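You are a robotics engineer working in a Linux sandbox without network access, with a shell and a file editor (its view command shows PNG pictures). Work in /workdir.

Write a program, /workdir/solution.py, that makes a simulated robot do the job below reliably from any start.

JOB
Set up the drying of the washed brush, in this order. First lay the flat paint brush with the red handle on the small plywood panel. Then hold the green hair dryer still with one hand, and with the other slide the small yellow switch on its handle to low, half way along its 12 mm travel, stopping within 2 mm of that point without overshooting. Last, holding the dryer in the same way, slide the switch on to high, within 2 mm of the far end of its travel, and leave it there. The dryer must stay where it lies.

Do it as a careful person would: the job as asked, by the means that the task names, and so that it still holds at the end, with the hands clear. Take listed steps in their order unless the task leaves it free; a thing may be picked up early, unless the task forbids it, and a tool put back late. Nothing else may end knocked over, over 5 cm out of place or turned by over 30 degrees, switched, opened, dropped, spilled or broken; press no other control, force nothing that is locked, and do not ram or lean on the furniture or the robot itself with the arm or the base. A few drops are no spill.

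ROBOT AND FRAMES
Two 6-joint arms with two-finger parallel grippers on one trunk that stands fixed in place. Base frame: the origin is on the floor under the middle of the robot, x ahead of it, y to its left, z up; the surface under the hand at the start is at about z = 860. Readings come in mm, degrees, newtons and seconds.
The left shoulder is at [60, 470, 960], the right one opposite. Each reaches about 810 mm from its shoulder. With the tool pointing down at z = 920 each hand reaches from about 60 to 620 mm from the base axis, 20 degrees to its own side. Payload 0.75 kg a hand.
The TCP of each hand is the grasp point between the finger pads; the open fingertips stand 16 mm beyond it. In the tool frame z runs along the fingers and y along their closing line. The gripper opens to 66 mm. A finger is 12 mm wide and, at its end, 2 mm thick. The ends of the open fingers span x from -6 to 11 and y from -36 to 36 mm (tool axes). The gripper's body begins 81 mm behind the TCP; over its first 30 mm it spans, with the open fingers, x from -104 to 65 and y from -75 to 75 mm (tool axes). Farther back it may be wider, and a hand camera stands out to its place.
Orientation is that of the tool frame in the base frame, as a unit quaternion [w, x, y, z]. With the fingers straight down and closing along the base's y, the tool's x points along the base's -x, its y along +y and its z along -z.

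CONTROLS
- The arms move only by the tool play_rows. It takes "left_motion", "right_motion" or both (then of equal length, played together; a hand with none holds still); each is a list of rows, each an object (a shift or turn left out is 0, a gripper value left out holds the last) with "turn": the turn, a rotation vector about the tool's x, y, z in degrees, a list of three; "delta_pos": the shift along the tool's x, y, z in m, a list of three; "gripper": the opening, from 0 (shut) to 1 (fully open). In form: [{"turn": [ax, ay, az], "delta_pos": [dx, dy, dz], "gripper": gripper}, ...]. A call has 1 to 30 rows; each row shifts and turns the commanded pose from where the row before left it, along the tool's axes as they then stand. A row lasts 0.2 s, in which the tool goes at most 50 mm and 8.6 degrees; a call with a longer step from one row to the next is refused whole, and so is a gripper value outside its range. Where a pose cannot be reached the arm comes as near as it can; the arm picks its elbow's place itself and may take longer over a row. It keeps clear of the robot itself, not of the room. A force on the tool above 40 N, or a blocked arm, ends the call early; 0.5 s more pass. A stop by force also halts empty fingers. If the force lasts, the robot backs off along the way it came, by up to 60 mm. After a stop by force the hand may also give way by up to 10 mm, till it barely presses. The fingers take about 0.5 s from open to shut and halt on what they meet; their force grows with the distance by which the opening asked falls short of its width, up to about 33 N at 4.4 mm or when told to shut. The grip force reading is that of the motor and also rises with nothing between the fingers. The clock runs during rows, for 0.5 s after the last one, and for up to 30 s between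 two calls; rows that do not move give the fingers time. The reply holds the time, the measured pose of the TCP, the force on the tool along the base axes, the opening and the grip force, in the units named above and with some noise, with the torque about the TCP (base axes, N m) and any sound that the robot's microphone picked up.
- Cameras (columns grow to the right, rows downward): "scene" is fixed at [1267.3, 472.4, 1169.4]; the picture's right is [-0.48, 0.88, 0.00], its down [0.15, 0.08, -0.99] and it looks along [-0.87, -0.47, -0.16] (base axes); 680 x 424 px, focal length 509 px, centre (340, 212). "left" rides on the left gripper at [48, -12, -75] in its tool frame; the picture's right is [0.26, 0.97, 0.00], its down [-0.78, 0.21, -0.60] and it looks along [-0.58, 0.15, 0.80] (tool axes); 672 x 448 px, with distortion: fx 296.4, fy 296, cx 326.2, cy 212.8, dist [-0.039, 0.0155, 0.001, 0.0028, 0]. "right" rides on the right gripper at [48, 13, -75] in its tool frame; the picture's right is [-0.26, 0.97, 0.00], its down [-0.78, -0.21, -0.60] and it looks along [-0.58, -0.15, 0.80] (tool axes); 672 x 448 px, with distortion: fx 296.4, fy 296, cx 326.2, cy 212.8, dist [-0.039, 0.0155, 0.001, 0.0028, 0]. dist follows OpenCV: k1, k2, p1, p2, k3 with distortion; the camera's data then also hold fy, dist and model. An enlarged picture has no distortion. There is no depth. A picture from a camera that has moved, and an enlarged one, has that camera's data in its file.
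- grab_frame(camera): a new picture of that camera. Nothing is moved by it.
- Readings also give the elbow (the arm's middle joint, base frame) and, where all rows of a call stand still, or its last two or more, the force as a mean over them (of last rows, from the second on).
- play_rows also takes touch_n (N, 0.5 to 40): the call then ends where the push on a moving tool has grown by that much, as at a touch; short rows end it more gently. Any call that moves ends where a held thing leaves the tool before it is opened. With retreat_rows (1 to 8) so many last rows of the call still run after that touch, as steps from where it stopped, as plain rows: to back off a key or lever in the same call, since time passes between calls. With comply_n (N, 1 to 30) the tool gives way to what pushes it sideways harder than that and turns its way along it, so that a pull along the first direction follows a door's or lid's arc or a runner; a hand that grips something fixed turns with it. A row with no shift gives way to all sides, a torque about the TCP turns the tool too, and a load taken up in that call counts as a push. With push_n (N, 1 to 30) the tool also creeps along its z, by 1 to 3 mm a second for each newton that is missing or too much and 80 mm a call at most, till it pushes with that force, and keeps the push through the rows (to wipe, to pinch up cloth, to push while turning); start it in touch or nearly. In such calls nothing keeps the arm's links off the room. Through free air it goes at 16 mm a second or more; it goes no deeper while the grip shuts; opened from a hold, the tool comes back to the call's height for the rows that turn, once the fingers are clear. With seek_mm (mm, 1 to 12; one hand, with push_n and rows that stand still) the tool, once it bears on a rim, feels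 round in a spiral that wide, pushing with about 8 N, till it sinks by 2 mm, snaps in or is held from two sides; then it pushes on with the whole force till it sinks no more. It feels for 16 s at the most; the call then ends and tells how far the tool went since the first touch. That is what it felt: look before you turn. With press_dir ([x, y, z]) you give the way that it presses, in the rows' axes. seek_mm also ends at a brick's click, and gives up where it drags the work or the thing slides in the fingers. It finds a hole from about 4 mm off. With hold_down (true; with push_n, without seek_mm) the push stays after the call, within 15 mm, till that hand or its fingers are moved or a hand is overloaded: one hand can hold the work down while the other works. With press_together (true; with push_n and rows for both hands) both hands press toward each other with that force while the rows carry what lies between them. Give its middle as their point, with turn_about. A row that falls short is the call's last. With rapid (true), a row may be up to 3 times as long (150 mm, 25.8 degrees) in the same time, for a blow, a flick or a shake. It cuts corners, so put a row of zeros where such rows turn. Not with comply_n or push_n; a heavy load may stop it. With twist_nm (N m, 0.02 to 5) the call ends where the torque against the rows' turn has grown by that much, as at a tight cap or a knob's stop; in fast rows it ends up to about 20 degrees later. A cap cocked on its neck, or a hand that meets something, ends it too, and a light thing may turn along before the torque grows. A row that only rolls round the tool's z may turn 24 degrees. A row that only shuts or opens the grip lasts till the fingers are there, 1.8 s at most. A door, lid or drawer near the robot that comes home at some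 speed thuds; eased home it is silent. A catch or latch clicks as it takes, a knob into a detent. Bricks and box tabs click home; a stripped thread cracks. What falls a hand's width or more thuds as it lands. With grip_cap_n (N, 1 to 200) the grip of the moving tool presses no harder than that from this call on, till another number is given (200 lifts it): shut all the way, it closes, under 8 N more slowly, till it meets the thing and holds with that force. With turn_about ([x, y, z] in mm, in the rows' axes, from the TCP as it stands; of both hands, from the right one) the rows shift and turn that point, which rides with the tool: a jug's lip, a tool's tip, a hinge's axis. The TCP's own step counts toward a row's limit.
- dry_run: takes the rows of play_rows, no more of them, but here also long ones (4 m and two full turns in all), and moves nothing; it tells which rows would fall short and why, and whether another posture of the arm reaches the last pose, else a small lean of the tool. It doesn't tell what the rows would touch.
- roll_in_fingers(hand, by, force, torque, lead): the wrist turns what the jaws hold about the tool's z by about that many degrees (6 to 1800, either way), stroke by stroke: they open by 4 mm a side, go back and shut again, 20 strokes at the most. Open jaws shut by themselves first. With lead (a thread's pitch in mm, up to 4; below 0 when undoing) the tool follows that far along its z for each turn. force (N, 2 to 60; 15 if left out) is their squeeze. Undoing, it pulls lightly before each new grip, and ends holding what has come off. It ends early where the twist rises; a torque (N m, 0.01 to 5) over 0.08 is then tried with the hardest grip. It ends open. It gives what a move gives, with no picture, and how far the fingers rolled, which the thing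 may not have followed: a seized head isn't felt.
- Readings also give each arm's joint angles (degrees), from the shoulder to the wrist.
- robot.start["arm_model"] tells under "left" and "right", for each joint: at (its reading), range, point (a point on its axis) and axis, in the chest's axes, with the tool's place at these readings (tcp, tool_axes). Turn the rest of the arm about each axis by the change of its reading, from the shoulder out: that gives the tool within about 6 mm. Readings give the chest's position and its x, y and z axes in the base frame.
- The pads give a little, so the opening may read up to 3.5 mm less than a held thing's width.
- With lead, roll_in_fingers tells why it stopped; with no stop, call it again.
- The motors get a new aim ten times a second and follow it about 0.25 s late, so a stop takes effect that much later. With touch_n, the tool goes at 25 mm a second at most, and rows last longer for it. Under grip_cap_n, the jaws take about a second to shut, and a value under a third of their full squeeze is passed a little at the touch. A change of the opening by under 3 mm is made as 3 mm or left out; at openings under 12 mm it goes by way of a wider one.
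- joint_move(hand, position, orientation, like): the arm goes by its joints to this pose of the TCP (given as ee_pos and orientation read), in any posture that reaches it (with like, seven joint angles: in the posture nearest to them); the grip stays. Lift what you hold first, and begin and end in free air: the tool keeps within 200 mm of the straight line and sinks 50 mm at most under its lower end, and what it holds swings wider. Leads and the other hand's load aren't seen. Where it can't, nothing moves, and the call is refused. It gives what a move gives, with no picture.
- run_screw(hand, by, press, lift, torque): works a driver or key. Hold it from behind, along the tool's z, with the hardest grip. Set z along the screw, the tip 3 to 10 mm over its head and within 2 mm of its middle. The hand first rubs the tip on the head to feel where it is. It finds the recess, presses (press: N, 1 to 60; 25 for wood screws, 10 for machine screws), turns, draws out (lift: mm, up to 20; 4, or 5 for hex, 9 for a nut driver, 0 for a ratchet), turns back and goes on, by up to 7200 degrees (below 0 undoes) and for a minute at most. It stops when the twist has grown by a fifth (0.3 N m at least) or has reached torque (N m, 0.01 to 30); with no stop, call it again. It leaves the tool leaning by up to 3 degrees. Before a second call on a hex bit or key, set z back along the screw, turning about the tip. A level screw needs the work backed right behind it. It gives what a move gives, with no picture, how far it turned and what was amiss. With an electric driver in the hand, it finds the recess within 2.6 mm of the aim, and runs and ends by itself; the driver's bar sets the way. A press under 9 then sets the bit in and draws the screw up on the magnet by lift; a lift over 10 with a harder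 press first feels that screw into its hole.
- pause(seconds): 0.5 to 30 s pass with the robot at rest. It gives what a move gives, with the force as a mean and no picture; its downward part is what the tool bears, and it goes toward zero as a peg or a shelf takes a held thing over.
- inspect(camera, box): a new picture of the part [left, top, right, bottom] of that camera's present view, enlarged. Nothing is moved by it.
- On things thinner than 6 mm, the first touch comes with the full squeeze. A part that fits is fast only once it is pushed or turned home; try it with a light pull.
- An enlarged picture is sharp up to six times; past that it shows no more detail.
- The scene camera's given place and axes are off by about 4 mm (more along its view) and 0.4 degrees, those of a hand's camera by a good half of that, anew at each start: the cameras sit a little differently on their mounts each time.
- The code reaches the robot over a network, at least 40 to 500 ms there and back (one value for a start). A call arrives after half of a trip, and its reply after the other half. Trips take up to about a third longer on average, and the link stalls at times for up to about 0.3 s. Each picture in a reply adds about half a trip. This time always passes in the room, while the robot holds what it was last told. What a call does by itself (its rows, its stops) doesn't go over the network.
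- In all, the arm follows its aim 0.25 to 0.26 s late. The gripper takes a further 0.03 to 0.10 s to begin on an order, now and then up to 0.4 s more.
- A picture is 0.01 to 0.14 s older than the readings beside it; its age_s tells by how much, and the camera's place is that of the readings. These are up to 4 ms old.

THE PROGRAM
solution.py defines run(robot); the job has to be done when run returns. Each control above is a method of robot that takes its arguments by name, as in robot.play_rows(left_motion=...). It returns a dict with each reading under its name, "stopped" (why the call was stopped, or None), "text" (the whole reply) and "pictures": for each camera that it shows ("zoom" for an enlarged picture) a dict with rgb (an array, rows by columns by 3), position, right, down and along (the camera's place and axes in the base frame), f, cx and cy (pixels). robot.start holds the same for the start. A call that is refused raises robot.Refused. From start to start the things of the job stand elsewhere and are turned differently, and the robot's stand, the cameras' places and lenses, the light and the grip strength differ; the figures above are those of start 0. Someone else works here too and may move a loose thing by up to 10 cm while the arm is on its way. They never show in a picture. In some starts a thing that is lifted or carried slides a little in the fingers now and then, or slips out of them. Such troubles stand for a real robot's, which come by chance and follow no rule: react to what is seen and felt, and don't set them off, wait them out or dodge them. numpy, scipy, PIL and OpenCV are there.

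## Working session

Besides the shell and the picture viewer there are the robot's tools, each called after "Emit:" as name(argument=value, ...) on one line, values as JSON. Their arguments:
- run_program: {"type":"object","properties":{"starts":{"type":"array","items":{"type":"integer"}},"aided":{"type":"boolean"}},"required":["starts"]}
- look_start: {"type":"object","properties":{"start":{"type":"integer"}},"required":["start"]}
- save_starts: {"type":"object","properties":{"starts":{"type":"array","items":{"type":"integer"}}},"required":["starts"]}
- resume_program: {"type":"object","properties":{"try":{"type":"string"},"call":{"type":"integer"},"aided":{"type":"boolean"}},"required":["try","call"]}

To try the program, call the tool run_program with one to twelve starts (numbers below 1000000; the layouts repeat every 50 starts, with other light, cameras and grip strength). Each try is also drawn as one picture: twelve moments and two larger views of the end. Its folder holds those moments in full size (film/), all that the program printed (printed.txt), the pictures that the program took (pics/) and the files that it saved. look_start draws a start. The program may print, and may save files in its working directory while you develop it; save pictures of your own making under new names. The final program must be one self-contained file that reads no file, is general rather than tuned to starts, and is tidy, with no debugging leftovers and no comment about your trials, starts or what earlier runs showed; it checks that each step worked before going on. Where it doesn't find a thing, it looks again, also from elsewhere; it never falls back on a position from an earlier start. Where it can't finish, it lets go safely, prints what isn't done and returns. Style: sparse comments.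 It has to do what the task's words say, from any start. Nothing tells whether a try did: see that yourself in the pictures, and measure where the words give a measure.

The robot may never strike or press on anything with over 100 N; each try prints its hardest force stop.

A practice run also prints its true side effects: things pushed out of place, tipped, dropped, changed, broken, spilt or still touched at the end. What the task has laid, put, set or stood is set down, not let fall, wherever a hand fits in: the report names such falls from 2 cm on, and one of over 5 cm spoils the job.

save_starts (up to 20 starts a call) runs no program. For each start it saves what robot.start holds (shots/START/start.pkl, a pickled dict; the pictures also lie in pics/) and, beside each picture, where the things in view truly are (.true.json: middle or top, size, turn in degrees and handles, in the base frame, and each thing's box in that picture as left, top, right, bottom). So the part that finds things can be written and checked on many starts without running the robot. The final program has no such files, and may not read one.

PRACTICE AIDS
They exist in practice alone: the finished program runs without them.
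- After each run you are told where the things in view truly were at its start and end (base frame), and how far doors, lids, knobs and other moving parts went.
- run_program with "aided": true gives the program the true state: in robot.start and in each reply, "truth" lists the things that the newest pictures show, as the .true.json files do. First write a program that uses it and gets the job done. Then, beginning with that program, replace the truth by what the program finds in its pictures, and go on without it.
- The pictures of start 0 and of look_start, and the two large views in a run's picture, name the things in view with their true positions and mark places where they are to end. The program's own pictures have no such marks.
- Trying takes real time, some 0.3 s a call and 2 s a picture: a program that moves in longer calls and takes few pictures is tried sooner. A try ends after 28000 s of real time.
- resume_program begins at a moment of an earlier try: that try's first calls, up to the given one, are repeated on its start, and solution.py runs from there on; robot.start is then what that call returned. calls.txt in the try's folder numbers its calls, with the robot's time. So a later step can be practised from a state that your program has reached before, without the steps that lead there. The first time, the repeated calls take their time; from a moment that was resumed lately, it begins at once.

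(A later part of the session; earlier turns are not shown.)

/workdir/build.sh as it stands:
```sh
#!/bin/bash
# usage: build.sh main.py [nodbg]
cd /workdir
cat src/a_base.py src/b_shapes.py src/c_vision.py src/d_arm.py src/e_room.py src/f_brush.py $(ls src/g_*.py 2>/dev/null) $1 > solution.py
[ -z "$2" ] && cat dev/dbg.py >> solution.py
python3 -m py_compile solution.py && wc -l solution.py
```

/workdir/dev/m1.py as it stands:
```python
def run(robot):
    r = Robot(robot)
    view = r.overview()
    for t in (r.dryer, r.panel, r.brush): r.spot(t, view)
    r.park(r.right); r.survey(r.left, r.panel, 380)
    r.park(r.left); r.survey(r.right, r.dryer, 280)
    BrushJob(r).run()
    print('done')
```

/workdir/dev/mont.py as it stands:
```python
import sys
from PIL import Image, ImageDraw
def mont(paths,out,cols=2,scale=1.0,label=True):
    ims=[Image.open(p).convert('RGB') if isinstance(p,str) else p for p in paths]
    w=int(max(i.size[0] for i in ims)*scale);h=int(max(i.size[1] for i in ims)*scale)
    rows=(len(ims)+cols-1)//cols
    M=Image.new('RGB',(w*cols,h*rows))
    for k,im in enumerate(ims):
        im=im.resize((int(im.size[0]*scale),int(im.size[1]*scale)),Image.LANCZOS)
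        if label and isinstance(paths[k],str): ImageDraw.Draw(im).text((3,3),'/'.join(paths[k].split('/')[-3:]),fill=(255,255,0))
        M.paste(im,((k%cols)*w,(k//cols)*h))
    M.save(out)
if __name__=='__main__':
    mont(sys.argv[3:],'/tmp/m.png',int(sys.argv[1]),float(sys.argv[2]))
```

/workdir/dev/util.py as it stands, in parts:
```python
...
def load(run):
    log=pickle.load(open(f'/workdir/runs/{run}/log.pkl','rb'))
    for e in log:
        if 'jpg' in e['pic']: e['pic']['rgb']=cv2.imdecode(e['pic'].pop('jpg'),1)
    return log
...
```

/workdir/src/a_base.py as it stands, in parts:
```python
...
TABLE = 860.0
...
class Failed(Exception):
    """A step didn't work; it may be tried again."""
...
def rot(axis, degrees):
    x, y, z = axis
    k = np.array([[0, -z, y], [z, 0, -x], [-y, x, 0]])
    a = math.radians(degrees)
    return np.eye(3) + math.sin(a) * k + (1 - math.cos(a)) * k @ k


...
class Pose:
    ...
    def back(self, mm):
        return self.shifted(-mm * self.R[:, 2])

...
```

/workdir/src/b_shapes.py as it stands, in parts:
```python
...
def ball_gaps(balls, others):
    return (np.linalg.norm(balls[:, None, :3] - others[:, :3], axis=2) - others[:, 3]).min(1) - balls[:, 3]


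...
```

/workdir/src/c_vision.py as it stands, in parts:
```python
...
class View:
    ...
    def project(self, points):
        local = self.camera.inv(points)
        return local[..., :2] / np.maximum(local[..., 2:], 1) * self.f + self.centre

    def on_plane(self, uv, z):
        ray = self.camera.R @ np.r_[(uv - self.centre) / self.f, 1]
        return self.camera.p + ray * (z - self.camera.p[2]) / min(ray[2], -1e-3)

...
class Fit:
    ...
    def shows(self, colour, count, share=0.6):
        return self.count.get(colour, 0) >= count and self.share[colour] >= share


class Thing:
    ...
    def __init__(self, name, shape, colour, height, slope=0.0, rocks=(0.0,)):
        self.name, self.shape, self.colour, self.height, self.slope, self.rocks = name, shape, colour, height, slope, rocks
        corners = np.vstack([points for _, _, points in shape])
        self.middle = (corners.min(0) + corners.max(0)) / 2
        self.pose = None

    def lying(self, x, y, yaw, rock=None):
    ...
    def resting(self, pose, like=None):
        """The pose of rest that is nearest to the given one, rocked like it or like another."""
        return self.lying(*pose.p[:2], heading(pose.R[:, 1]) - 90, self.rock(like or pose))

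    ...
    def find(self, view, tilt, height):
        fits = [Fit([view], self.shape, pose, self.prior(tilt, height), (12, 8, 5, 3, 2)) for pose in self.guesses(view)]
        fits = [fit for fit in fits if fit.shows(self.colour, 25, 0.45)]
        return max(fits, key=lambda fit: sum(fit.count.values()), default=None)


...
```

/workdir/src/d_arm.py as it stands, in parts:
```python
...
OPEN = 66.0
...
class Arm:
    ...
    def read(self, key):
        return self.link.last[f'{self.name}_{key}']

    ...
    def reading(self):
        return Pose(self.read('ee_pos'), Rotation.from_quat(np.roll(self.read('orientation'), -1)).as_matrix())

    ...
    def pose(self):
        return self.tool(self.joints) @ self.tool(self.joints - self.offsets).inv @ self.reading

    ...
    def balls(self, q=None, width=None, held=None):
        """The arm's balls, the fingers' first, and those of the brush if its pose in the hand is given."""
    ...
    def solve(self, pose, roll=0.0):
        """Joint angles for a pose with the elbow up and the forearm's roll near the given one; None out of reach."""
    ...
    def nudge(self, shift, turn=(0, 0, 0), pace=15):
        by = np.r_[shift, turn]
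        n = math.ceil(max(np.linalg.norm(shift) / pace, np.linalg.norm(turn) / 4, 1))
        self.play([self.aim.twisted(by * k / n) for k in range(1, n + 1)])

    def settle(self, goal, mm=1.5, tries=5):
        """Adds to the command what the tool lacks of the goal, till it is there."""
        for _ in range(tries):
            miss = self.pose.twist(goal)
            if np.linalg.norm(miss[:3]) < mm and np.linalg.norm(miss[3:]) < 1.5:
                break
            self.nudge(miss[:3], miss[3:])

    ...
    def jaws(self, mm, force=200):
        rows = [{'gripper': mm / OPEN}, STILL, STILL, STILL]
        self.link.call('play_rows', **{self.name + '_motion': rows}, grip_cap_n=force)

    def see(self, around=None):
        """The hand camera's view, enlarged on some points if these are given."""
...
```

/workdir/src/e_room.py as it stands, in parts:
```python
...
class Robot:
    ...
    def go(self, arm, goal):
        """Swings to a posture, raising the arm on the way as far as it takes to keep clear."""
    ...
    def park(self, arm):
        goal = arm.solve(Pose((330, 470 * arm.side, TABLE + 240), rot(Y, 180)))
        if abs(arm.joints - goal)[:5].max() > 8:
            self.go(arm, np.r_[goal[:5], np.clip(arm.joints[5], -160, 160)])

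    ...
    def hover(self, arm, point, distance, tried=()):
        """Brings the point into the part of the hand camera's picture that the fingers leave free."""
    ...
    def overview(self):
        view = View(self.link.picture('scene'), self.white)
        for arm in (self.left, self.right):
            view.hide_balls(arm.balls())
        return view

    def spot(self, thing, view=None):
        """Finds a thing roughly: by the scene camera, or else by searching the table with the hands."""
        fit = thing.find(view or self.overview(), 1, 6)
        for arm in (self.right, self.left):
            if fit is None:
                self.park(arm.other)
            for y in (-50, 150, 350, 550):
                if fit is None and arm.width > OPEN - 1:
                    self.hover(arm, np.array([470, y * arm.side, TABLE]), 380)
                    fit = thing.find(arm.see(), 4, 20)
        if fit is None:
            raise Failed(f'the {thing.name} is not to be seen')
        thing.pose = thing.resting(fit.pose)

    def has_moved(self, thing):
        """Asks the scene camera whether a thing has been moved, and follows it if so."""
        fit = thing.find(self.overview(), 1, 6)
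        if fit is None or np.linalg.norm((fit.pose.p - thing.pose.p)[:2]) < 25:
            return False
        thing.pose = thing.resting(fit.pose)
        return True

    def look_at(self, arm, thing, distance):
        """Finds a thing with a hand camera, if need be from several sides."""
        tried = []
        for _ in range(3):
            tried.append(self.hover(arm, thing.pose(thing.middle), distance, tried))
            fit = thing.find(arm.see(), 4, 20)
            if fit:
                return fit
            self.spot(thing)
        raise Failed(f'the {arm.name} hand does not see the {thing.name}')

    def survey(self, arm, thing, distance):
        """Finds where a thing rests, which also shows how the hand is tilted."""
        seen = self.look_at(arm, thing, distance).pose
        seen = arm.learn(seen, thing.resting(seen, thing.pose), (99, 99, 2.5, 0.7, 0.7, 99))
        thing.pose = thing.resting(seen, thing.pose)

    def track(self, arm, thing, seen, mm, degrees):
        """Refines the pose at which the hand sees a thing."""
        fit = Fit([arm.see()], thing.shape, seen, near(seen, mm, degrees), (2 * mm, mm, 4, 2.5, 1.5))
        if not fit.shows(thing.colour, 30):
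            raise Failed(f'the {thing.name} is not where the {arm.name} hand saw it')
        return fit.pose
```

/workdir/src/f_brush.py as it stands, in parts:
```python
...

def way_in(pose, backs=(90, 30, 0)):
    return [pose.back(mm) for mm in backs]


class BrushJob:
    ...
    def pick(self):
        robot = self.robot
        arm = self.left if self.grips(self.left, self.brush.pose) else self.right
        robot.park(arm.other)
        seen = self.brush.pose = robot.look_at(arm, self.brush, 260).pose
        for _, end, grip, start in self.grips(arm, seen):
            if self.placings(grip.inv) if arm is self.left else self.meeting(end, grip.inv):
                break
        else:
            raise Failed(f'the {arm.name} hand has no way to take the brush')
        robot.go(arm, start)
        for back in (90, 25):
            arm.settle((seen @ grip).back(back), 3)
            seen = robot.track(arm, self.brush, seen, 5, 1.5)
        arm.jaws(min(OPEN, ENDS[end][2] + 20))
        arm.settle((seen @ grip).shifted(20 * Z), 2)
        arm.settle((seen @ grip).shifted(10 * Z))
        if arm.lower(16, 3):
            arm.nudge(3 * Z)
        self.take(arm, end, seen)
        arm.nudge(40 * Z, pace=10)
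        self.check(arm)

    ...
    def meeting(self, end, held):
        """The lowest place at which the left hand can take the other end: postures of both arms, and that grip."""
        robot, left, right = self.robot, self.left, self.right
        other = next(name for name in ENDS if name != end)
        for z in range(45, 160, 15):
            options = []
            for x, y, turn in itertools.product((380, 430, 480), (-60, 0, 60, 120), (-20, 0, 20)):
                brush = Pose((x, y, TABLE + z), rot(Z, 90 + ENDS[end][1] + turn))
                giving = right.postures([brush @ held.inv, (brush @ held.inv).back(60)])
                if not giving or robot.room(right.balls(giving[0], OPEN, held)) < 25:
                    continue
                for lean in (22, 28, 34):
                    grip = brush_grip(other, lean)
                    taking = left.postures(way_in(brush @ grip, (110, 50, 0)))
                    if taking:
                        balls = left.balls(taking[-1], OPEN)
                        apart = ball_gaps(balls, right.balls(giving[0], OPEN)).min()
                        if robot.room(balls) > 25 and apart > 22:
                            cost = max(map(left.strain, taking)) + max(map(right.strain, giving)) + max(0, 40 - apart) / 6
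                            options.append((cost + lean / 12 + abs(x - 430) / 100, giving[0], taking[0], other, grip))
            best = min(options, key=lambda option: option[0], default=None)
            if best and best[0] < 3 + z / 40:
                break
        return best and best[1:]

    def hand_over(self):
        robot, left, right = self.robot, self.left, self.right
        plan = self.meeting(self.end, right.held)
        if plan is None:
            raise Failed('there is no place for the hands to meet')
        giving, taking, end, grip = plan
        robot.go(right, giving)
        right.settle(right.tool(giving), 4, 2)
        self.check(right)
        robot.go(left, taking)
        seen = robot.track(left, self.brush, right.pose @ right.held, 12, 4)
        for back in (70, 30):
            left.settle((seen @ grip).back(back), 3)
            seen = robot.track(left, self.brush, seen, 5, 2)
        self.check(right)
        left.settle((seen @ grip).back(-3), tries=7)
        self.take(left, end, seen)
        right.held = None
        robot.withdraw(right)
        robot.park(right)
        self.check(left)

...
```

View /tmp/m.png

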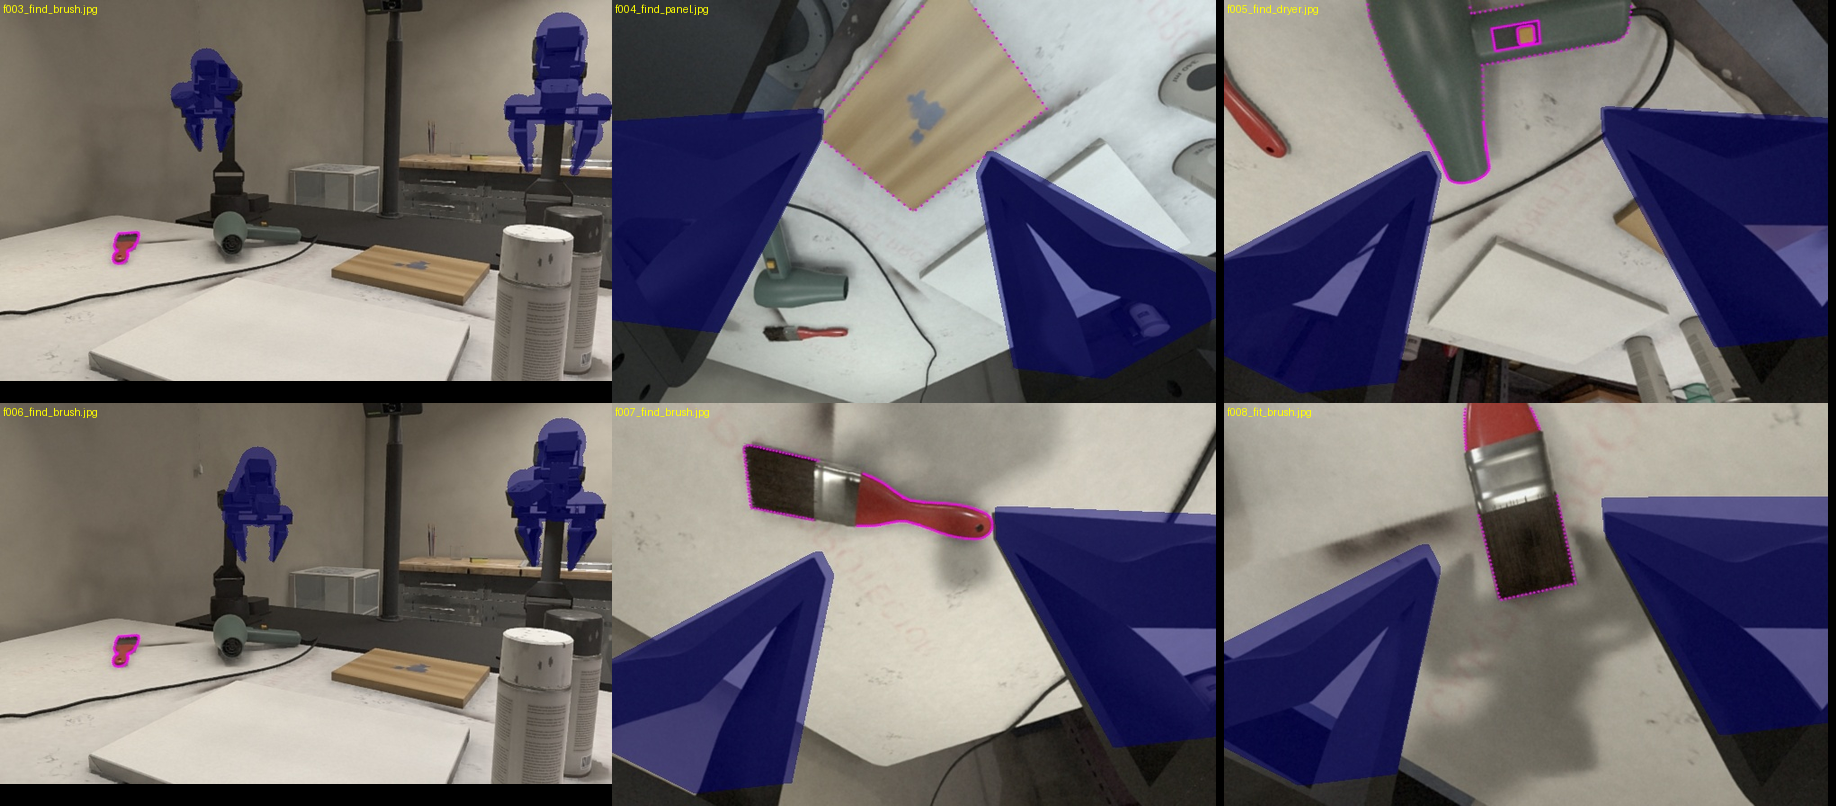

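```bash
cd /workdir; python3 - <<'E'
s=open('src/e_room.py').read()
s=s.replace("        if not fit.shows(thing.colour, 30):","        if not fit.shows(thing.colour, 15):")
a=s.index("    def spot(self"); b=s.index("    def look_at(self")
s=s[:a]+'''    def spot(self, thing, view=None):
        """Finds a thing roughly: by the scene camera, or else by searching the table with the hands."""
        view = view or self.overview()
        fit = thing.find(view, 1, 6)
        thing.mark = fit and self.mark(view, thing, fit)
        for arm, y in itertools.product((self.right, self.left), (-50, 150, 350, 550)):
            if fit is None and not arm.held:
                self.park(arm.other)
                self.hover(arm, np.array([470, y * arm.side, TABLE]), 380)
                fit = thing.find(arm.see(), 4, 20)
        if fit is None:
            raise Failed(f'the {thing.name} is not to be seen')
        thing.pose = thing.resting(fit.pose)

    def mark(self, view, thing, fit):
        return view.on_plane(view.project(fit.pose.p), TABLE + thing.height)

    def has_moved(self, thing):
        """Asks the scene camera whether a thing has moved since it last saw it, and follows it if so."""
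        view = self.overview()
        fit = thing.find(view, 1, 6)
        if fit is None or thing.mark is None:
            return False
        shift = self.mark(view, thing, fit) - thing.mark
        if np.linalg.norm(shift) < 12:
            return False
        thing.pose, thing.mark = thing.resting(Pose(thing.pose.p + shift, fit.pose.R)), thing.mark + shift
        return True

'''+s[b:]
open('src/e_room.py','w').write(s)
s=open('src/c_vision.py').read()
s=s.replace("        self.pose = None\n","        self.pose = self.mark = None\n")
open('src/c_vision.py','w').write(s)
s=open('src/f_brush.py').read()
s=s.replace('''def way_in(pose, backs=(90, 30, 0)):
    return [pose.back(mm) for mm in backs]
''','''def way_in(grip):
    """Two poses from which the camera sees the middle of the brush, and the grip itself."""
    return [grip @ Pose((25, 0, -90)), grip @ Pose((10, 0, -30)), grip]
''')
s=s.replace('''        for back in (90, 25):
            arm.settle((seen @ grip).back(back), 3)
''','''        for pose in way_in(grip)[:2]:
            arm.settle(seen @ pose, 3)
''')
s=s.replace("way_in(brush @ grip, (110, 50, 0))","way_in(brush @ grip)")
s=s.replace('''        for back in (70, 30):
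            left.settle((seen @ grip).back(back), 3)
''','''        for pose in way_in(grip)[:2]:
            left.settle(seen @ pose, 3)
''')
s=s.replace('''                        balls = left.balls(taking[-1], OPEN)
                        apart = ball_gaps(balls, right.balls(giving[0], OPEN)).min()
''','''                        balls = np.vstack([left.balls(q, OPEN) for q in taking])
                        apart = ball_gaps(balls, right.balls(giving[0], OPEN)).min()
''')
open('src/f_brush.py','w').write(s)
E
./build.sh dev/m1.py
```

```text
1027 solution.py
```

Emit:
run_program(starts=[0], aided=true)

```text
start 0: the program ran to its end; ended at 92 s after 66 calls; force stops 0; side effects: none; picture: runs/010_start0/film.png
truly, at the start (base frame, mm): paint brush middle [552.0, -397.0, 868.0], turned -136.0 degrees; plywood painting panel middle [406.0, 245.0, 869.0], turned 85.0 degrees; hair dryer middle [401.0, -119.0, 891.0], turned -140.0 degrees; hair dryer switch middle [358.0, -134.0, 910.0], slid to -0.0 (shut 0.0, open 12.0); hair dryer impeller middle [399.0, -205.0, 900.0], turned to -0.5 degrees (shut 0.0, open 360.0); spray can cap middle [635.0, 500.0, 1034.0], turned -80.0 degrees; black spray can middle [635.0, 500.0, 943.0], turned -80.0 degrees; webbing spray can middle [597.0, 672.0, 929.0], turned -53.0 degrees; spray can cap middle [770.0, 465.0, 1034.0], turned -105.0 degrees; white spray can middle [770.0, 465.0, 943.0], turned -105.0 degrees; grey painted glass shard middle [421.0, 856.0, 865.0], turned -90.0 degrees
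truly, at the end (base frame, mm): paint brush middle [416.0, 241.0, 886.0], turned -94.0 degrees; plywood painting panel middle [406.0, 245.0, 869.0], turned 85.0 degrees; hair dryer middle [401.0, -119.0, 891.0], turned -140.0 degrees; spray can cap middle [635.0, 500.0, 1034.0], turned -80.0 degrees; black spray can middle [635.0, 500.0, 943.0], turned -80.0 degrees; white canvas middle [775.0, 185.0, 870.0], turned -90.0 degrees; spray can cap middle [770.0, 465.0, 1034.0], turned -105.0 degrees
truly, parts that move: hair dryer switch slides from 0 (shut) to 12 (open) mm: -0 at the start, -0 to -0 on the way, -0 at the end; hair dryer impeller turns from 0 (shut) to 360 (open) degrees: -0.5 at the start, -0.5 to -0.5 on the way, -0.5 at the end
tle c20-25 0.0s right miss [ 1.   0.2  3.1  0.  -0.5  0. ] lag [-1.9  2.4 -5.9]
 lower c25-27 0.0s right True tip [ 524.2 -424.4  871.1] F [3.6, -1.0, 1.9]
 jaws c28-29 0.0s right (0,) w 49.8 F 32.9
 go c30-31 0.0s right [ 43.5  33.1  71.9  24.9  66.8 105.1] miss [-0.1  1.4 -0.3] w 49.8
 settle c31-31 0.0s right miss [-0.1  1.4 -0.3  0.4  0.3 -0.2] lag [ 0.1 -1.4  0.3]
 go c31-32 0.0s left [ -49.8    9.8   90.7   -8.7   59.  -156.6] miss [ 1.8 -2.1  1.4] w 66.0
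  f010 c33 fit brush [369.1   6.1 909.1] -70.7 up [-3.6 -2.7] err [-7.9  3.1  3.1  2.5  3.8 -1.6] {'red': (162, 0.99)}
 settle c33-34 0.0s left miss [ 2.1  2.1 -0.3  0.3  0.5 -0. ] lag [-3.8 -0.1 -1.5]
  f011 c35 fit brush [369.4   5.9 908.6] -70.8 up [-4.4 -3.1] err [-7.6  2.9  2.6  3.1  4.4 -1.6] {'red': (150, 0.99)}
 settle c35-37 0.0s left miss [-2.5 -1.3 -0.8  0.3  0.1 -0.4] lag [0.5 2.2 3.5]
  f012 c38 fit brush [369.    5.6 908. ] -70.9 up [-2.9 -4. ] err [-8.   2.6  2.   1.4  4.7 -1.8] {'red': (146, 0.99)}
 settle c38-45 0.0s left miss [-0.4  0.4 -0.9  0.2 -0.  -0.1] lag [ -2.2   2.6 -18.5]
 jaws c45-46 0.0s left (0,) w 30.0 F 33.2
 jaws c46-47 0.0s right (66.0,) w 66.0 F 0.0
 go c48-49 0.0s right [  0.  -16.5  99.8   0.   96.8 107.6] miss [-5.3 -1.   5.2] w 66.0
 go c49-50 0.0s left [-10.5   7.3 107.8 -24.7  65.1 -83.9] miss [-3.1  1.1  9.6] w 30.0
  f013 c51 find panel [405.6 242.5 871.5] 85.9 up [-0.1 -1.8] err [-0.4 -2.5 -6.5 -0.2 -1.8  0.9] {'wood': (72, 0.9)}
 settle c51-52 0.0s left miss [ 0.9 -0.3 -0.1 -0.4 -0.5  0.3] lag [ 2.2 -0.9 -9.5]
 settle c52-54 0.0s left miss [ 2.  -1.1  0.5  0.2  0.1 -0.1] lag [-0.5  0.9  2.1]
 lower c54-57 0.0s left True tip [414.2 318.5 890.4] F [0.9, -0.1, 5.0]
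 jaws c58-59 0.0s left (66.0,) w 66.0 F 0.0
 go c60-61 0.0s left [  0.  -16.5  99.8   0.   96.8 -83.5] miss [-1.4  1.6  8.9] w 66.0
  f014 c62 find brush [408.6 240.3 879. ] -90.4 up [ 1.1 -0.1] err [-7.4 -0.7 -7.  -1.1  0.1  3.6] {'red': (79, 0.94), 'bristle': (27, 0.71)}
 go c62-63 0.0s left [ -41.8   -1.7   74.4    2.2   92.5 -128.3] miss [ 2.  -1.8 -0.4] w 66.0
  f015 c64 find panel [404.  246.6 879.7] 83.7 up [ 0.8 -1.2] err [-2.   1.6  1.7  0.7 -1.3 -1.3] {'wood': (73, 0.97)}
 learn c64-64 0.0s left [ 0.  -0.2 -0.1 -0.6  2.3 -1. ] mount [ 2.4  0.6 -2.1] True
 go c64-65 0.0s left [ -36.    -3.3   90.9    0.6   77.4 -152.2] miss [1.4 4.4 6.3] w 66.0
  f016 c66 find brush [407.4 241.8 891.5] -94.6 up [0.1 1.2] err [-8.6  0.8  5.5 -0.2 -1.2 -0.6] {'red': (145, 0.99), 'bristle': (38, 0.97)}
done
```

View /workdir/runs/010_start0/film.png

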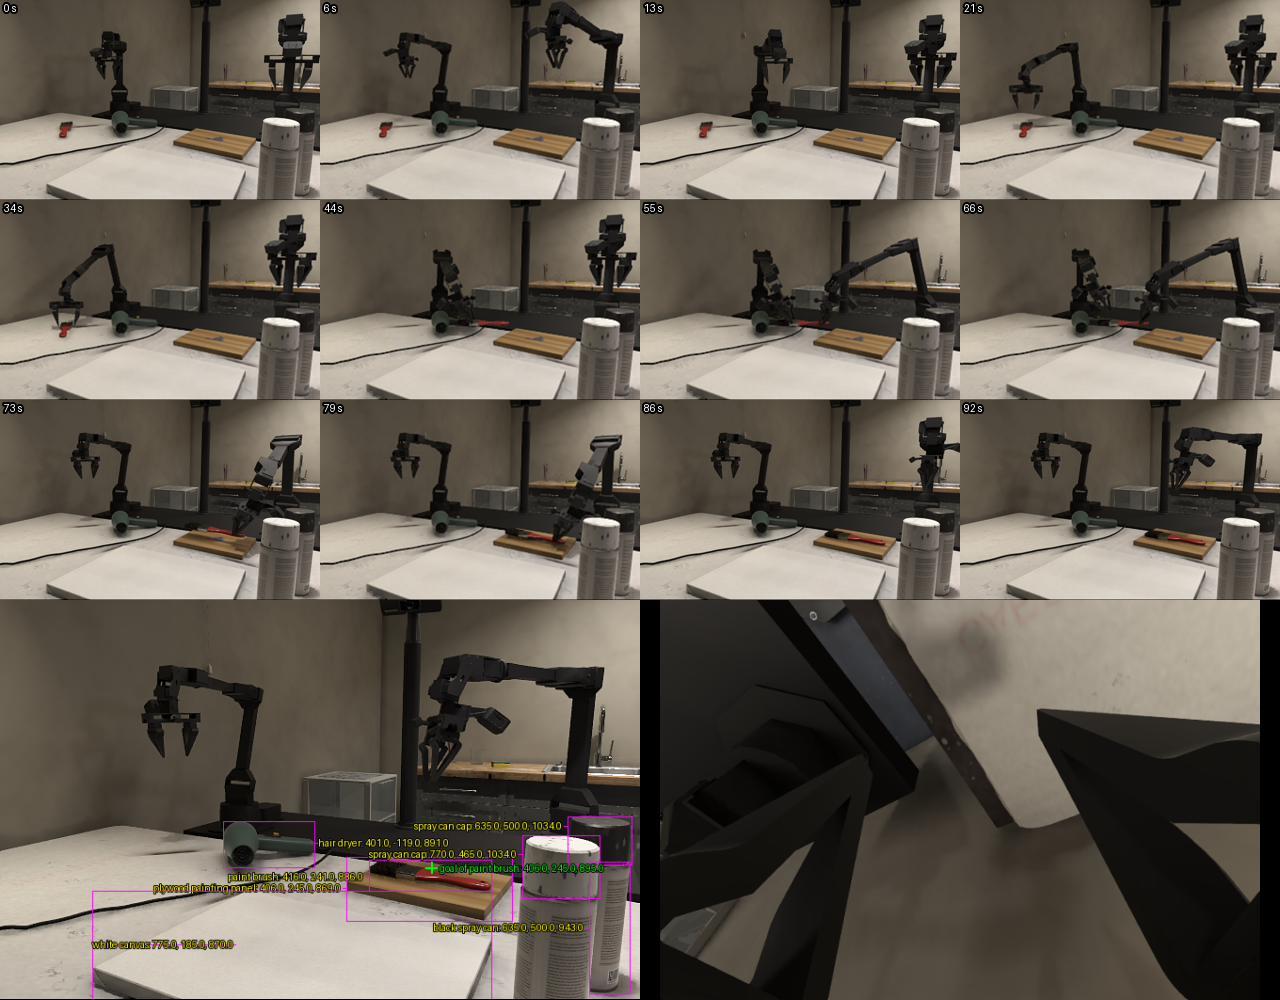

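```bash
cd /workdir; sed -n 12,26p runs/010_start0/printed.txt; cd runs/010_start0; python3 /workdir/dev/mont.py 3 0.9 f009* f010* f012* f013* f015* f016*; cat calls.txt | sed -n 15,60p | cut -c1-200
```

```text
  f006 c8 find brush [ 568.7 -382.3  868. ] -135.4 up [-0.5 -0.1] err [16.7 14.7 -0.   0.5 -0.3  0.6] {'red': (38, 1.0), 'bristle': (22, 0.96)}
 go c8-9 0.0s right [12.4 29.5 51.3  0.  99.2 32.6] miss [ 2.4 -0.6 -1.4] w 66.0
  f007 c10 find brush [ 552.4 -402.5  871.9] -136.8 up [-0.7  2.5] err [ 0.4 -5.5  3.9 -1.3 -2.2 -0.8] {'red': (145, 0.99), 'bristle': (58, 0.94)}
 go c10-11 0.0s right [ -3.9   6.5 103.1  21.5  52.6 121.8] miss [ 0.1 -2.  10.6] w 66.0
 settle c11-12 0.0s right miss [ 0.3 -0.   0.4 -0.4 -0.2  0.1] lag [ -0.5   2.1 -10.9]
  f008 c13 fit brush [ 549.3 -400.7  871.5] -136.8 up [0.5 1.8] err [-2.7 -3.7  3.5 -1.6 -0.9 -0.8] {'red': (84, 0.99), 'bristle': (31, 0.51)}
 settle c13-16 0.0s right miss [-0.2 -1.2  0.5  0.3 -0.1 -0.1] lag [-3.  -1.   0.8]
  f009 c17 fit brush [ 551.  -399.   868.8] -137.1 up [1.3 1.6] err [-1.  -2.   0.8 -2.1 -0.1 -1.1] {'red': (39, 1.0), 'bristle': (20, 0.33)}
 jaws c17-18 0.0s right (66.0,) w 66.0 F 0.0
 settle c18-20 0.0s right miss [-1.4 -1.   0.4  0.1  0.  -0. ] lag [-4.2  0.4  1.8]
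 settle c20-25 0.0s right miss [ 1.   0.2  3.1  0.  -0.5  0. ] lag [-1.9  2.4 -5.9]
 lower c25-27 0.0s right True tip [ 524.2 -424.4  871.1] F [3.6, -1.0, 1.9]
 jaws c28-29 0.0s right (0,) w 49.8 F 32.9
 go c30-31 0.0s right [ 43.5  33.1  71.9  24.9  66.8 105.1] miss [-0.1  1.4 -0.3] w 49.8
 settle c31-31 0.0s right miss [-0.1  1.4 -0.3  0.4  0.3 -0.2] lag [ 0.1 -1.4  0.3]
15 25.2 s play_rows
16 26.0 s play_rows
17 26.1 s grab_frame
18 27.7 s play_rows
19 28.5 s play_rows
20 29.3 s play_rows
21 30.2 s play_rows
22 31.0 s play_rows
23 31.8 s play_rows
24 32.7 s play_rows
25 33.5 s play_rows
26 34.4 s play_rows
27 35.2 s play_rows
28 36.1 s play_rows
29 37.8 s play_rows
30 39.2 s play_rows
31 44.3 s play_rows
32 49.2 s play_rows
33 49.3 s grab_frame
34 50.5 s play_rows
35 50.6 s grab_frame
36 52.4 s play_rows
37 53.3 s play_rows
38 53.4 s grab_frame
39 54.8 s play_rows
40 55.7 s play_rows
41 56.5 s play_rows
42 57.5 s play_rows
43 58.5 s play_rows
44 59.4 s play_rows
45 60.2 s play_rows
46 61.9 s play_rows
47 64.1 s play_rows
48 65.7 s play_rows
49 70.0 s play_rows
50 73.2 s play_rows
51 73.4 s grab_frame
52 74.5 s play_rows
53 75.6 s play_rows
54 76.4 s play_rows
55 77.2 s play_rows
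56 78.2 s play_rows
57 79.0 s play_rows
58 79.8 s play_rows
59 81.5 s play_rows
60 83.2 s play_rows
```

View /tmp/m.png

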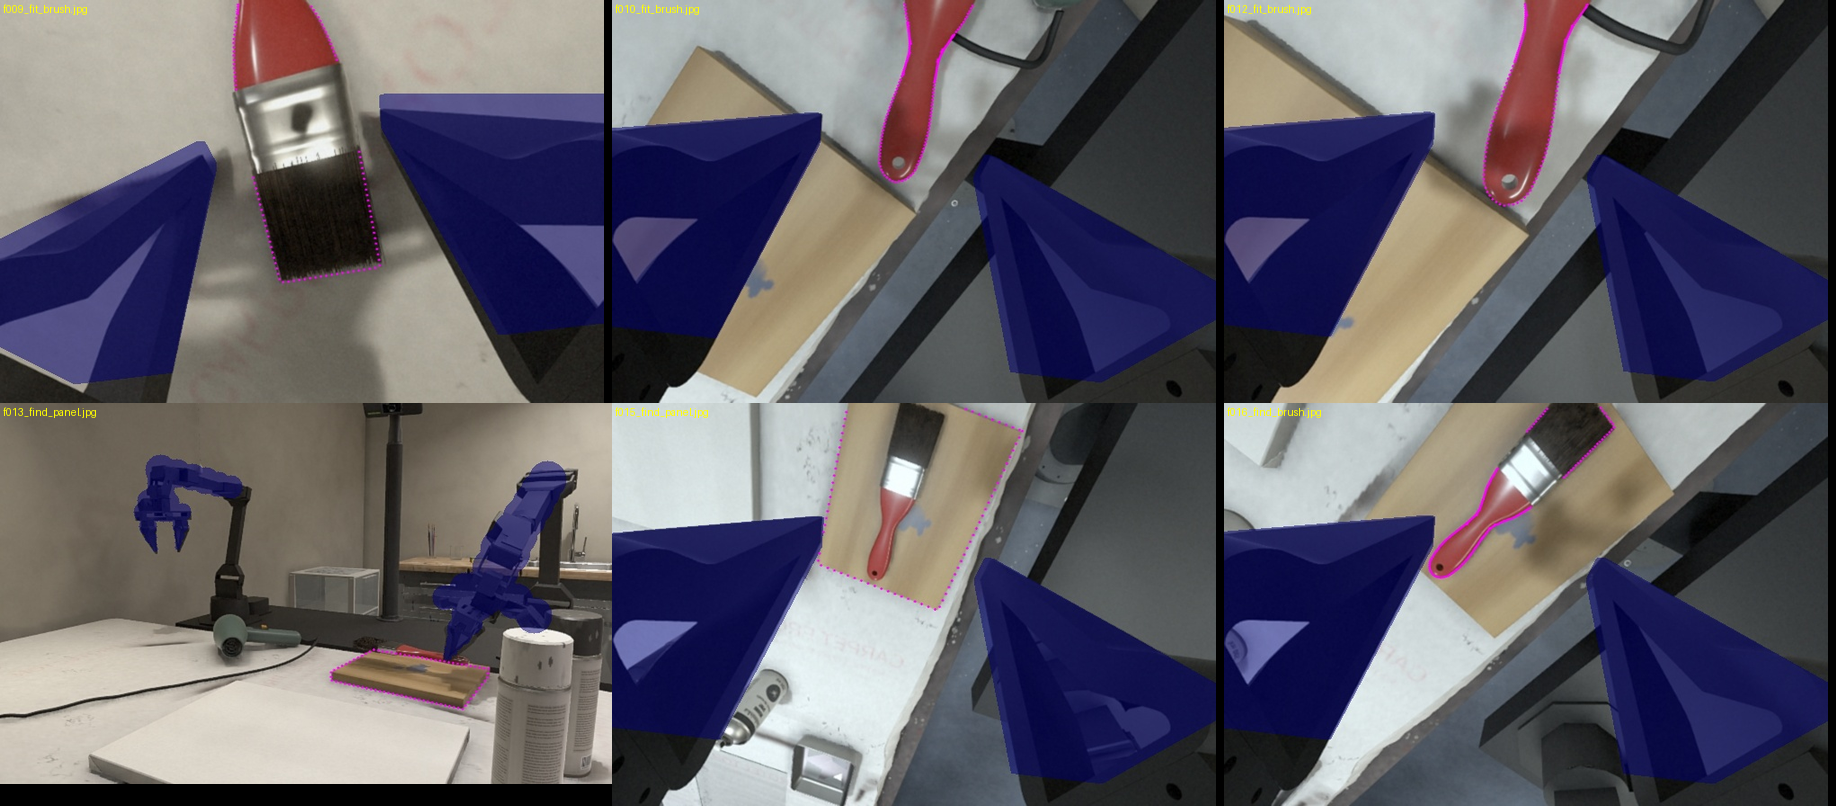

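```bash
cd /workdir; cat > dev/m2.py <<'E'
def run(robot):
    r = Robot(robot); a = r.right; out = []
    view = r.overview()
    for t in (r.dryer, r.panel, r.brush): r.spot(t, view)
    r.park(r.left); r.survey(r.right, r.dryer, 280)
    a.jaws(0)
    T = Pose((430, -600, 930), rot(Y, -15) @ rot(Y, 180))
    r.go(a, a.solve(T))
    def step(tag, v, **k):
        a.nudge(np.array(v, float), **k)
        out.append((tag, a.aim.p, a.solve(a.aim), a.reading.p, a.solve(a.reading), a.read('force'), a.pose([3.7, 0, 16])))
    for _ in range(14): step('down2', (0, 0, -2))
    for _ in range(14): step('up2', (0, 0, 2))
    step('down10', (0, 0, -20)); step('down10', (0, 0, -10))
    for _ in range(12): step('down1', (0, 0, -1))
    for _ in range(12): step('y1', (0, 1, 0))
    for _ in range(14): step('y-1', (0, -1, 0))
    for _ in range(12): step('x1', (1, 0, 0))
    for _ in range(14): step('x-1', (-1, 0, 0))
    for _ in range(30):
        step('press', (0, 0, -2))
        if a.reading.p[2] - a.aim.p[2] > 22: break
    for _ in range(16): step('release', (0, 0, 2))
    step('up', (0, 0, 50))
    pickle.dump(out, open('steps.pkl', 'wb'))
E
./build.sh dev/m2.py
```

```text
1044 solution.py
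```

Emit:
run_program(starts=[0])

```text
start 0: the program crashed; ended at 104 s after 114 calls; force stops 1, the hardest at 49 N; side effects: none; picture: runs/011_start0/film.png
truly, at the start (base frame, mm): paint brush middle [552.0, -397.0, 868.0], turned -136.0 degrees; plywood painting panel middle [406.0, 245.0, 869.0], turned 85.0 degrees; hair dryer middle [401.0, -119.0, 891.0], turned -140.0 degrees; hair dryer switch middle [358.0, -134.0, 910.0], slid to -0.0 (shut 0.0, open 12.0); hair dryer impeller middle [399.0, -205.0, 900.0], turned to -0.5 degrees (shut 0.0, open 360.0); spray can cap middle [635.0, 500.0, 1034.0], turned -80.0 degrees; black spray can middle [635.0, 500.0, 943.0], turned -80.0 degrees; webbing spray can middle [597.0, 672.0, 929.0], turned -53.0 degrees; spray can cap middle [770.0, 465.0, 1034.0], turned -105.0 degrees; white spray can middle [770.0, 465.0, 943.0], turned -105.0 degrees; grey painted glass shard middle [421.0, 856.0, 865.0], turned -90.0 degrees
truly, at the end (base frame, mm): paint brush middle [552.0, -397.0, 868.0], turned -136.0 degrees; plywood painting panel middle [406.0, 245.0, 869.0], turned 85.0 degrees; hair dryer middle [401.0, -119.0, 891.0], turned -140.0 degrees; spray can cap middle [635.0, 500.0, 1034.0], turned -80.0 degrees; black spray can middle [635.0, 500.0, 943.0], turned -80.0 degrees; webbing spray can middle [597.0, 672.0, 929.0], turned -53.0 degrees; spray can cap middle [770.0, 465.0, 1034.0], turned -105.0 degrees
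truly, parts that move: hair dryer switch slides from 0 (shut) to 12 (open) mm: -0 at the start, -0 to -0 on the way, -0 at the end; hair dryer impeller turns from 0 (shut) to 360 (open) degrees: -0.5 at the start, -0.5 to -0.5 on the way, -0.5 at the end
 up [0.6 0.5] err None {'wood': (76, 0.95)}
  f003 c1 find brush [ 568.6 -382.4  867.9] -135.4 up [-0.5 -0.1] err None {'red': (38, 1.0), 'bristle': (22, 0.96)}
 go c1-2 0.0s left [  0.  -16.5  99.8   0.   96.8   0.2] miss [-3.9 -0.4  4.5] w 66.0
 go c2-3 0.0s right [ 46.8  23.   53.5   0.  103.4   1.3] miss [-0.9  2.4 -2.1] w 66.0
  f004 c4 find dryer [ 357.2 -136.9  904.9] -141.8 up [0.8 7.1] err None {'yellow': (36, 1.0), 'plate': (72, 0.94), 'green': (163, 1.0)}
 learn c4-4 0.0s right [ 0.  -0.1 -0.1 -0.9 -0.2 -0. ] mount [-2.7 -0.4  2.9] True
 jaws c4-5 0.0s right (0,) w 0.0 F 23.1
 go c5-6 0.0s right [-22.2   2.9 113.5   7.3  49.9 -26.3] miss [ 1.  -4.4 10.3] w 0.0
   [stopped] 114 stopped in row 1 (right hand): the force on the tool passed its limit at 49 N (the readings are from after the stop); the commanded pose is now the measured one clock: 103.7
left_ee_pos: [329.7, 470.0, 1098.5]
left_orientation: [-0.001, 0.0, 1.0, -0.001]
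left_force: [0.7, 0.5, 1.5]
left_ft_torque: [0.03, 0.16, 0.01]
left_gripper_width: 66.0
left_grip_force: 0.1
left_joint angles: [-0.1, -16.5, 0.0, 100.0, 0.1, 96.6, -0.1]
left_elbow: [32.0, 470.0, 1264.8]
right_ee_pos: [429.8, -598.3, 877.4]
right_orientation: [0.145, 0.002, 0.989, 0.008]
right_force: [-0.3, -1.7, 11.0]
right_ft_torque: [0.18, 0.34, 0.0]
right_gripper_width: 0.2
right_grip_force: 0.9
right_joint angles: [-22.8, 7.7, 0.0, 119.3, 11.6, 38.5, -30.8]
right_elbow: [151.9, -508.0, 1249.1]
r
Traceback (most recent call last):
  File "solution.py", line 1043, in run
    try: _run(robot)
         ~~~~^^^^^^^
  File "solution.py", line 969, in run
    step('press', (0, 0, -2))
    ~~~~^^^^^^^^^^^^^^^^^^^^^
  File "solution.py", line 958, in step
    a.nudge(np.array(v, float), **k)
    ~~~~~~~^^^^^^^^^^^^^^^^^^^^^^^^^
  File "solution.py", line 572, in nudge
    self.play([self.aim.twisted(by * k / n) for k in range(1, n + 1)])
    ~~~~~~~~~^^^^^^^^^^^^^^^^^^^^^^^^^^^^^^^^^^^^^^^^^^^^^^^^^^^^^^^^^
  File "solution.py", line 555, in play
    raise Failed(f'the {self.name} arm was stopped: {stopped}')
<run_path>.Failed: the right arm was stopped: stopped in row 1 (right hand): the force on the tool passed its limit at 49 N (the readings are from after the stop); the commanded pose is now the measured one
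```

```bash
cd /workdir; python3 -c "
import pickle,numpy as np
np.set_printoptions(precision=2,suppress=True,linewidth=200,floatmode='fixed')
o=pickle.load(open('runs/011_start0/steps.pkl','rb'))
for p,e in zip(o,o[1:]): print('%-7s'%e[0],'d',(e[3]-p[3]).round(1),'lag',(e[3]-e[1]).round(1),'qlag',e[4]-e[2],'F',e[5],'z %.1f'%e[6][2])
" | sed 's/0 / /g; s/0\]/]/g' | cut -c1-150
```

```text
Traceback (most recent call last):
  File "<string>", line 4, in <module>
    o=pickle.load(open('runs/011_start0/steps.pkl','rb'))
                  ~~~~^^^^^^^^^^^^^^^^^^^^^^^^^^^^^^^^^^
FileNotFoundError: [Errno 2] No such file or directory: 'runs/011_start0/steps.pkl'
```

```bash
cd /workdir; sed -i 's/> 22: break/> 11: break/' dev/m2.py; ./build.sh dev/m2.py
```

```text
1044 solution.py
```

Emit:
run_program(starts=[0], aided=true)

```text
start 0: the program ran to its end; ended at 116 s after 128 calls; force stops 0; side effects: none; picture: runs/012_start0/film.png
truly, at the start (base frame, mm): paint brush middle [552.0, -397.0, 868.0], turned -136.0 degrees; plywood painting panel middle [406.0, 245.0, 869.0], turned 85.0 degrees; hair dryer middle [401.0, -119.0, 891.0], turned -140.0 degrees; hair dryer switch middle [358.0, -134.0, 910.0], slid to -0.0 (shut 0.0, open 12.0); hair dryer impeller middle [399.0, -205.0, 900.0], turned to -0.5 degrees (shut 0.0, open 360.0); spray can cap middle [635.0, 500.0, 1034.0], turned -80.0 degrees; black spray can middle [635.0, 500.0, 943.0], turned -80.0 degrees; webbing spray can middle [597.0, 672.0, 929.0], turned -53.0 degrees; spray can cap middle [770.0, 465.0, 1034.0], turned -105.0 degrees; white spray can middle [770.0, 465.0, 943.0], turned -105.0 degrees; grey painted glass shard middle [421.0, 856.0, 865.0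], turned -90.0 degrees
truly, at the end (base frame, mm): paint brush middle [552.0, -397.0, 868.0], turned -136.0 degrees; plywood painting panel middle [406.0, 245.0, 869.0], turned 85.0 degrees; hair dryer middle [401.0, -119.0, 891.0], turned -140.0 degrees; spray can cap middle [635.0, 500.0, 1034.0], turned -80.0 degrees; black spray can middle [635.0, 500.0, 943.0], turned -80.0 degrees; webbing spray can middle [597.0, 672.0, 929.0], turned -53.0 degrees; spray can cap middle [770.0, 465.0, 1034.0], turned -105.0 degrees
truly, parts that move: hair dryer switch slides from 0 (shut) to 12 (open) mm: -0 at the start, -0 to -0 on the way, -0 at the end; hair dryer impeller turns from 0 (shut) to 360 (open) degrees: -0.5 at the start, -0.5 to -0.5 on the way, -0.5 at the end
  f001 c1 find dryer [ 369.3 -128.9  903. ] -139.4 up [1.4 8. ] err [ 9.8  5.3 -2.1 -1.1  0.9  0.6] {'yellow': (9, 0.9), 'plate': (11, 0.65), 'green': (94, 0.66)}
  f002 c1 find panel [377.1 230.1 863.7] 84.2 up [0.6 0.5] err [-28.9 -14.9 -14.3   0.6   0.4  -0.8] {'wood': (76, 0.95)}
  f003 c1 find brush [ 568.6 -382.4  867.9] -135.4 up [-0.5 -0.1] err [16.6 14.6 -0.1  0.4 -0.3  0.6] {'red': (38, 1.0), 'bristle': (22, 0.96)}
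 go c1-2 0.0s left [  0.  -16.5  99.8   0.   96.8   0.2] miss [-4.  -0.4  4.6] w 66.0
 go c2-3 0.0s right [ 46.8  23.   53.5   0.  103.4   1.3] miss [-1.3  3.  -1.9] w 66.0
  f004 c4 find dryer [ 357.2 -136.8  905. ] -141.8 up [0.9 7.1] err [-2.2 -2.6 -0.2 -0.1  1.  -1.8] {'yellow': (35, 1.0), 'plate': (73, 0.95), 'green': (165, 1.0)}
 learn c4-4 0.0s right [ 0.  -0.1 -0.1 -0.8 -0.2  0. ] mount [-2.9 -0.4  2.9] True
 jaws c4-5 0.0s right (0,) w 0.0 F 23.1
 go c5-6 0.0s right [-22.2   2.9 113.5   7.3  49.9 -26.3] miss [ 1.  -5.4 10. ] w 0.0
```

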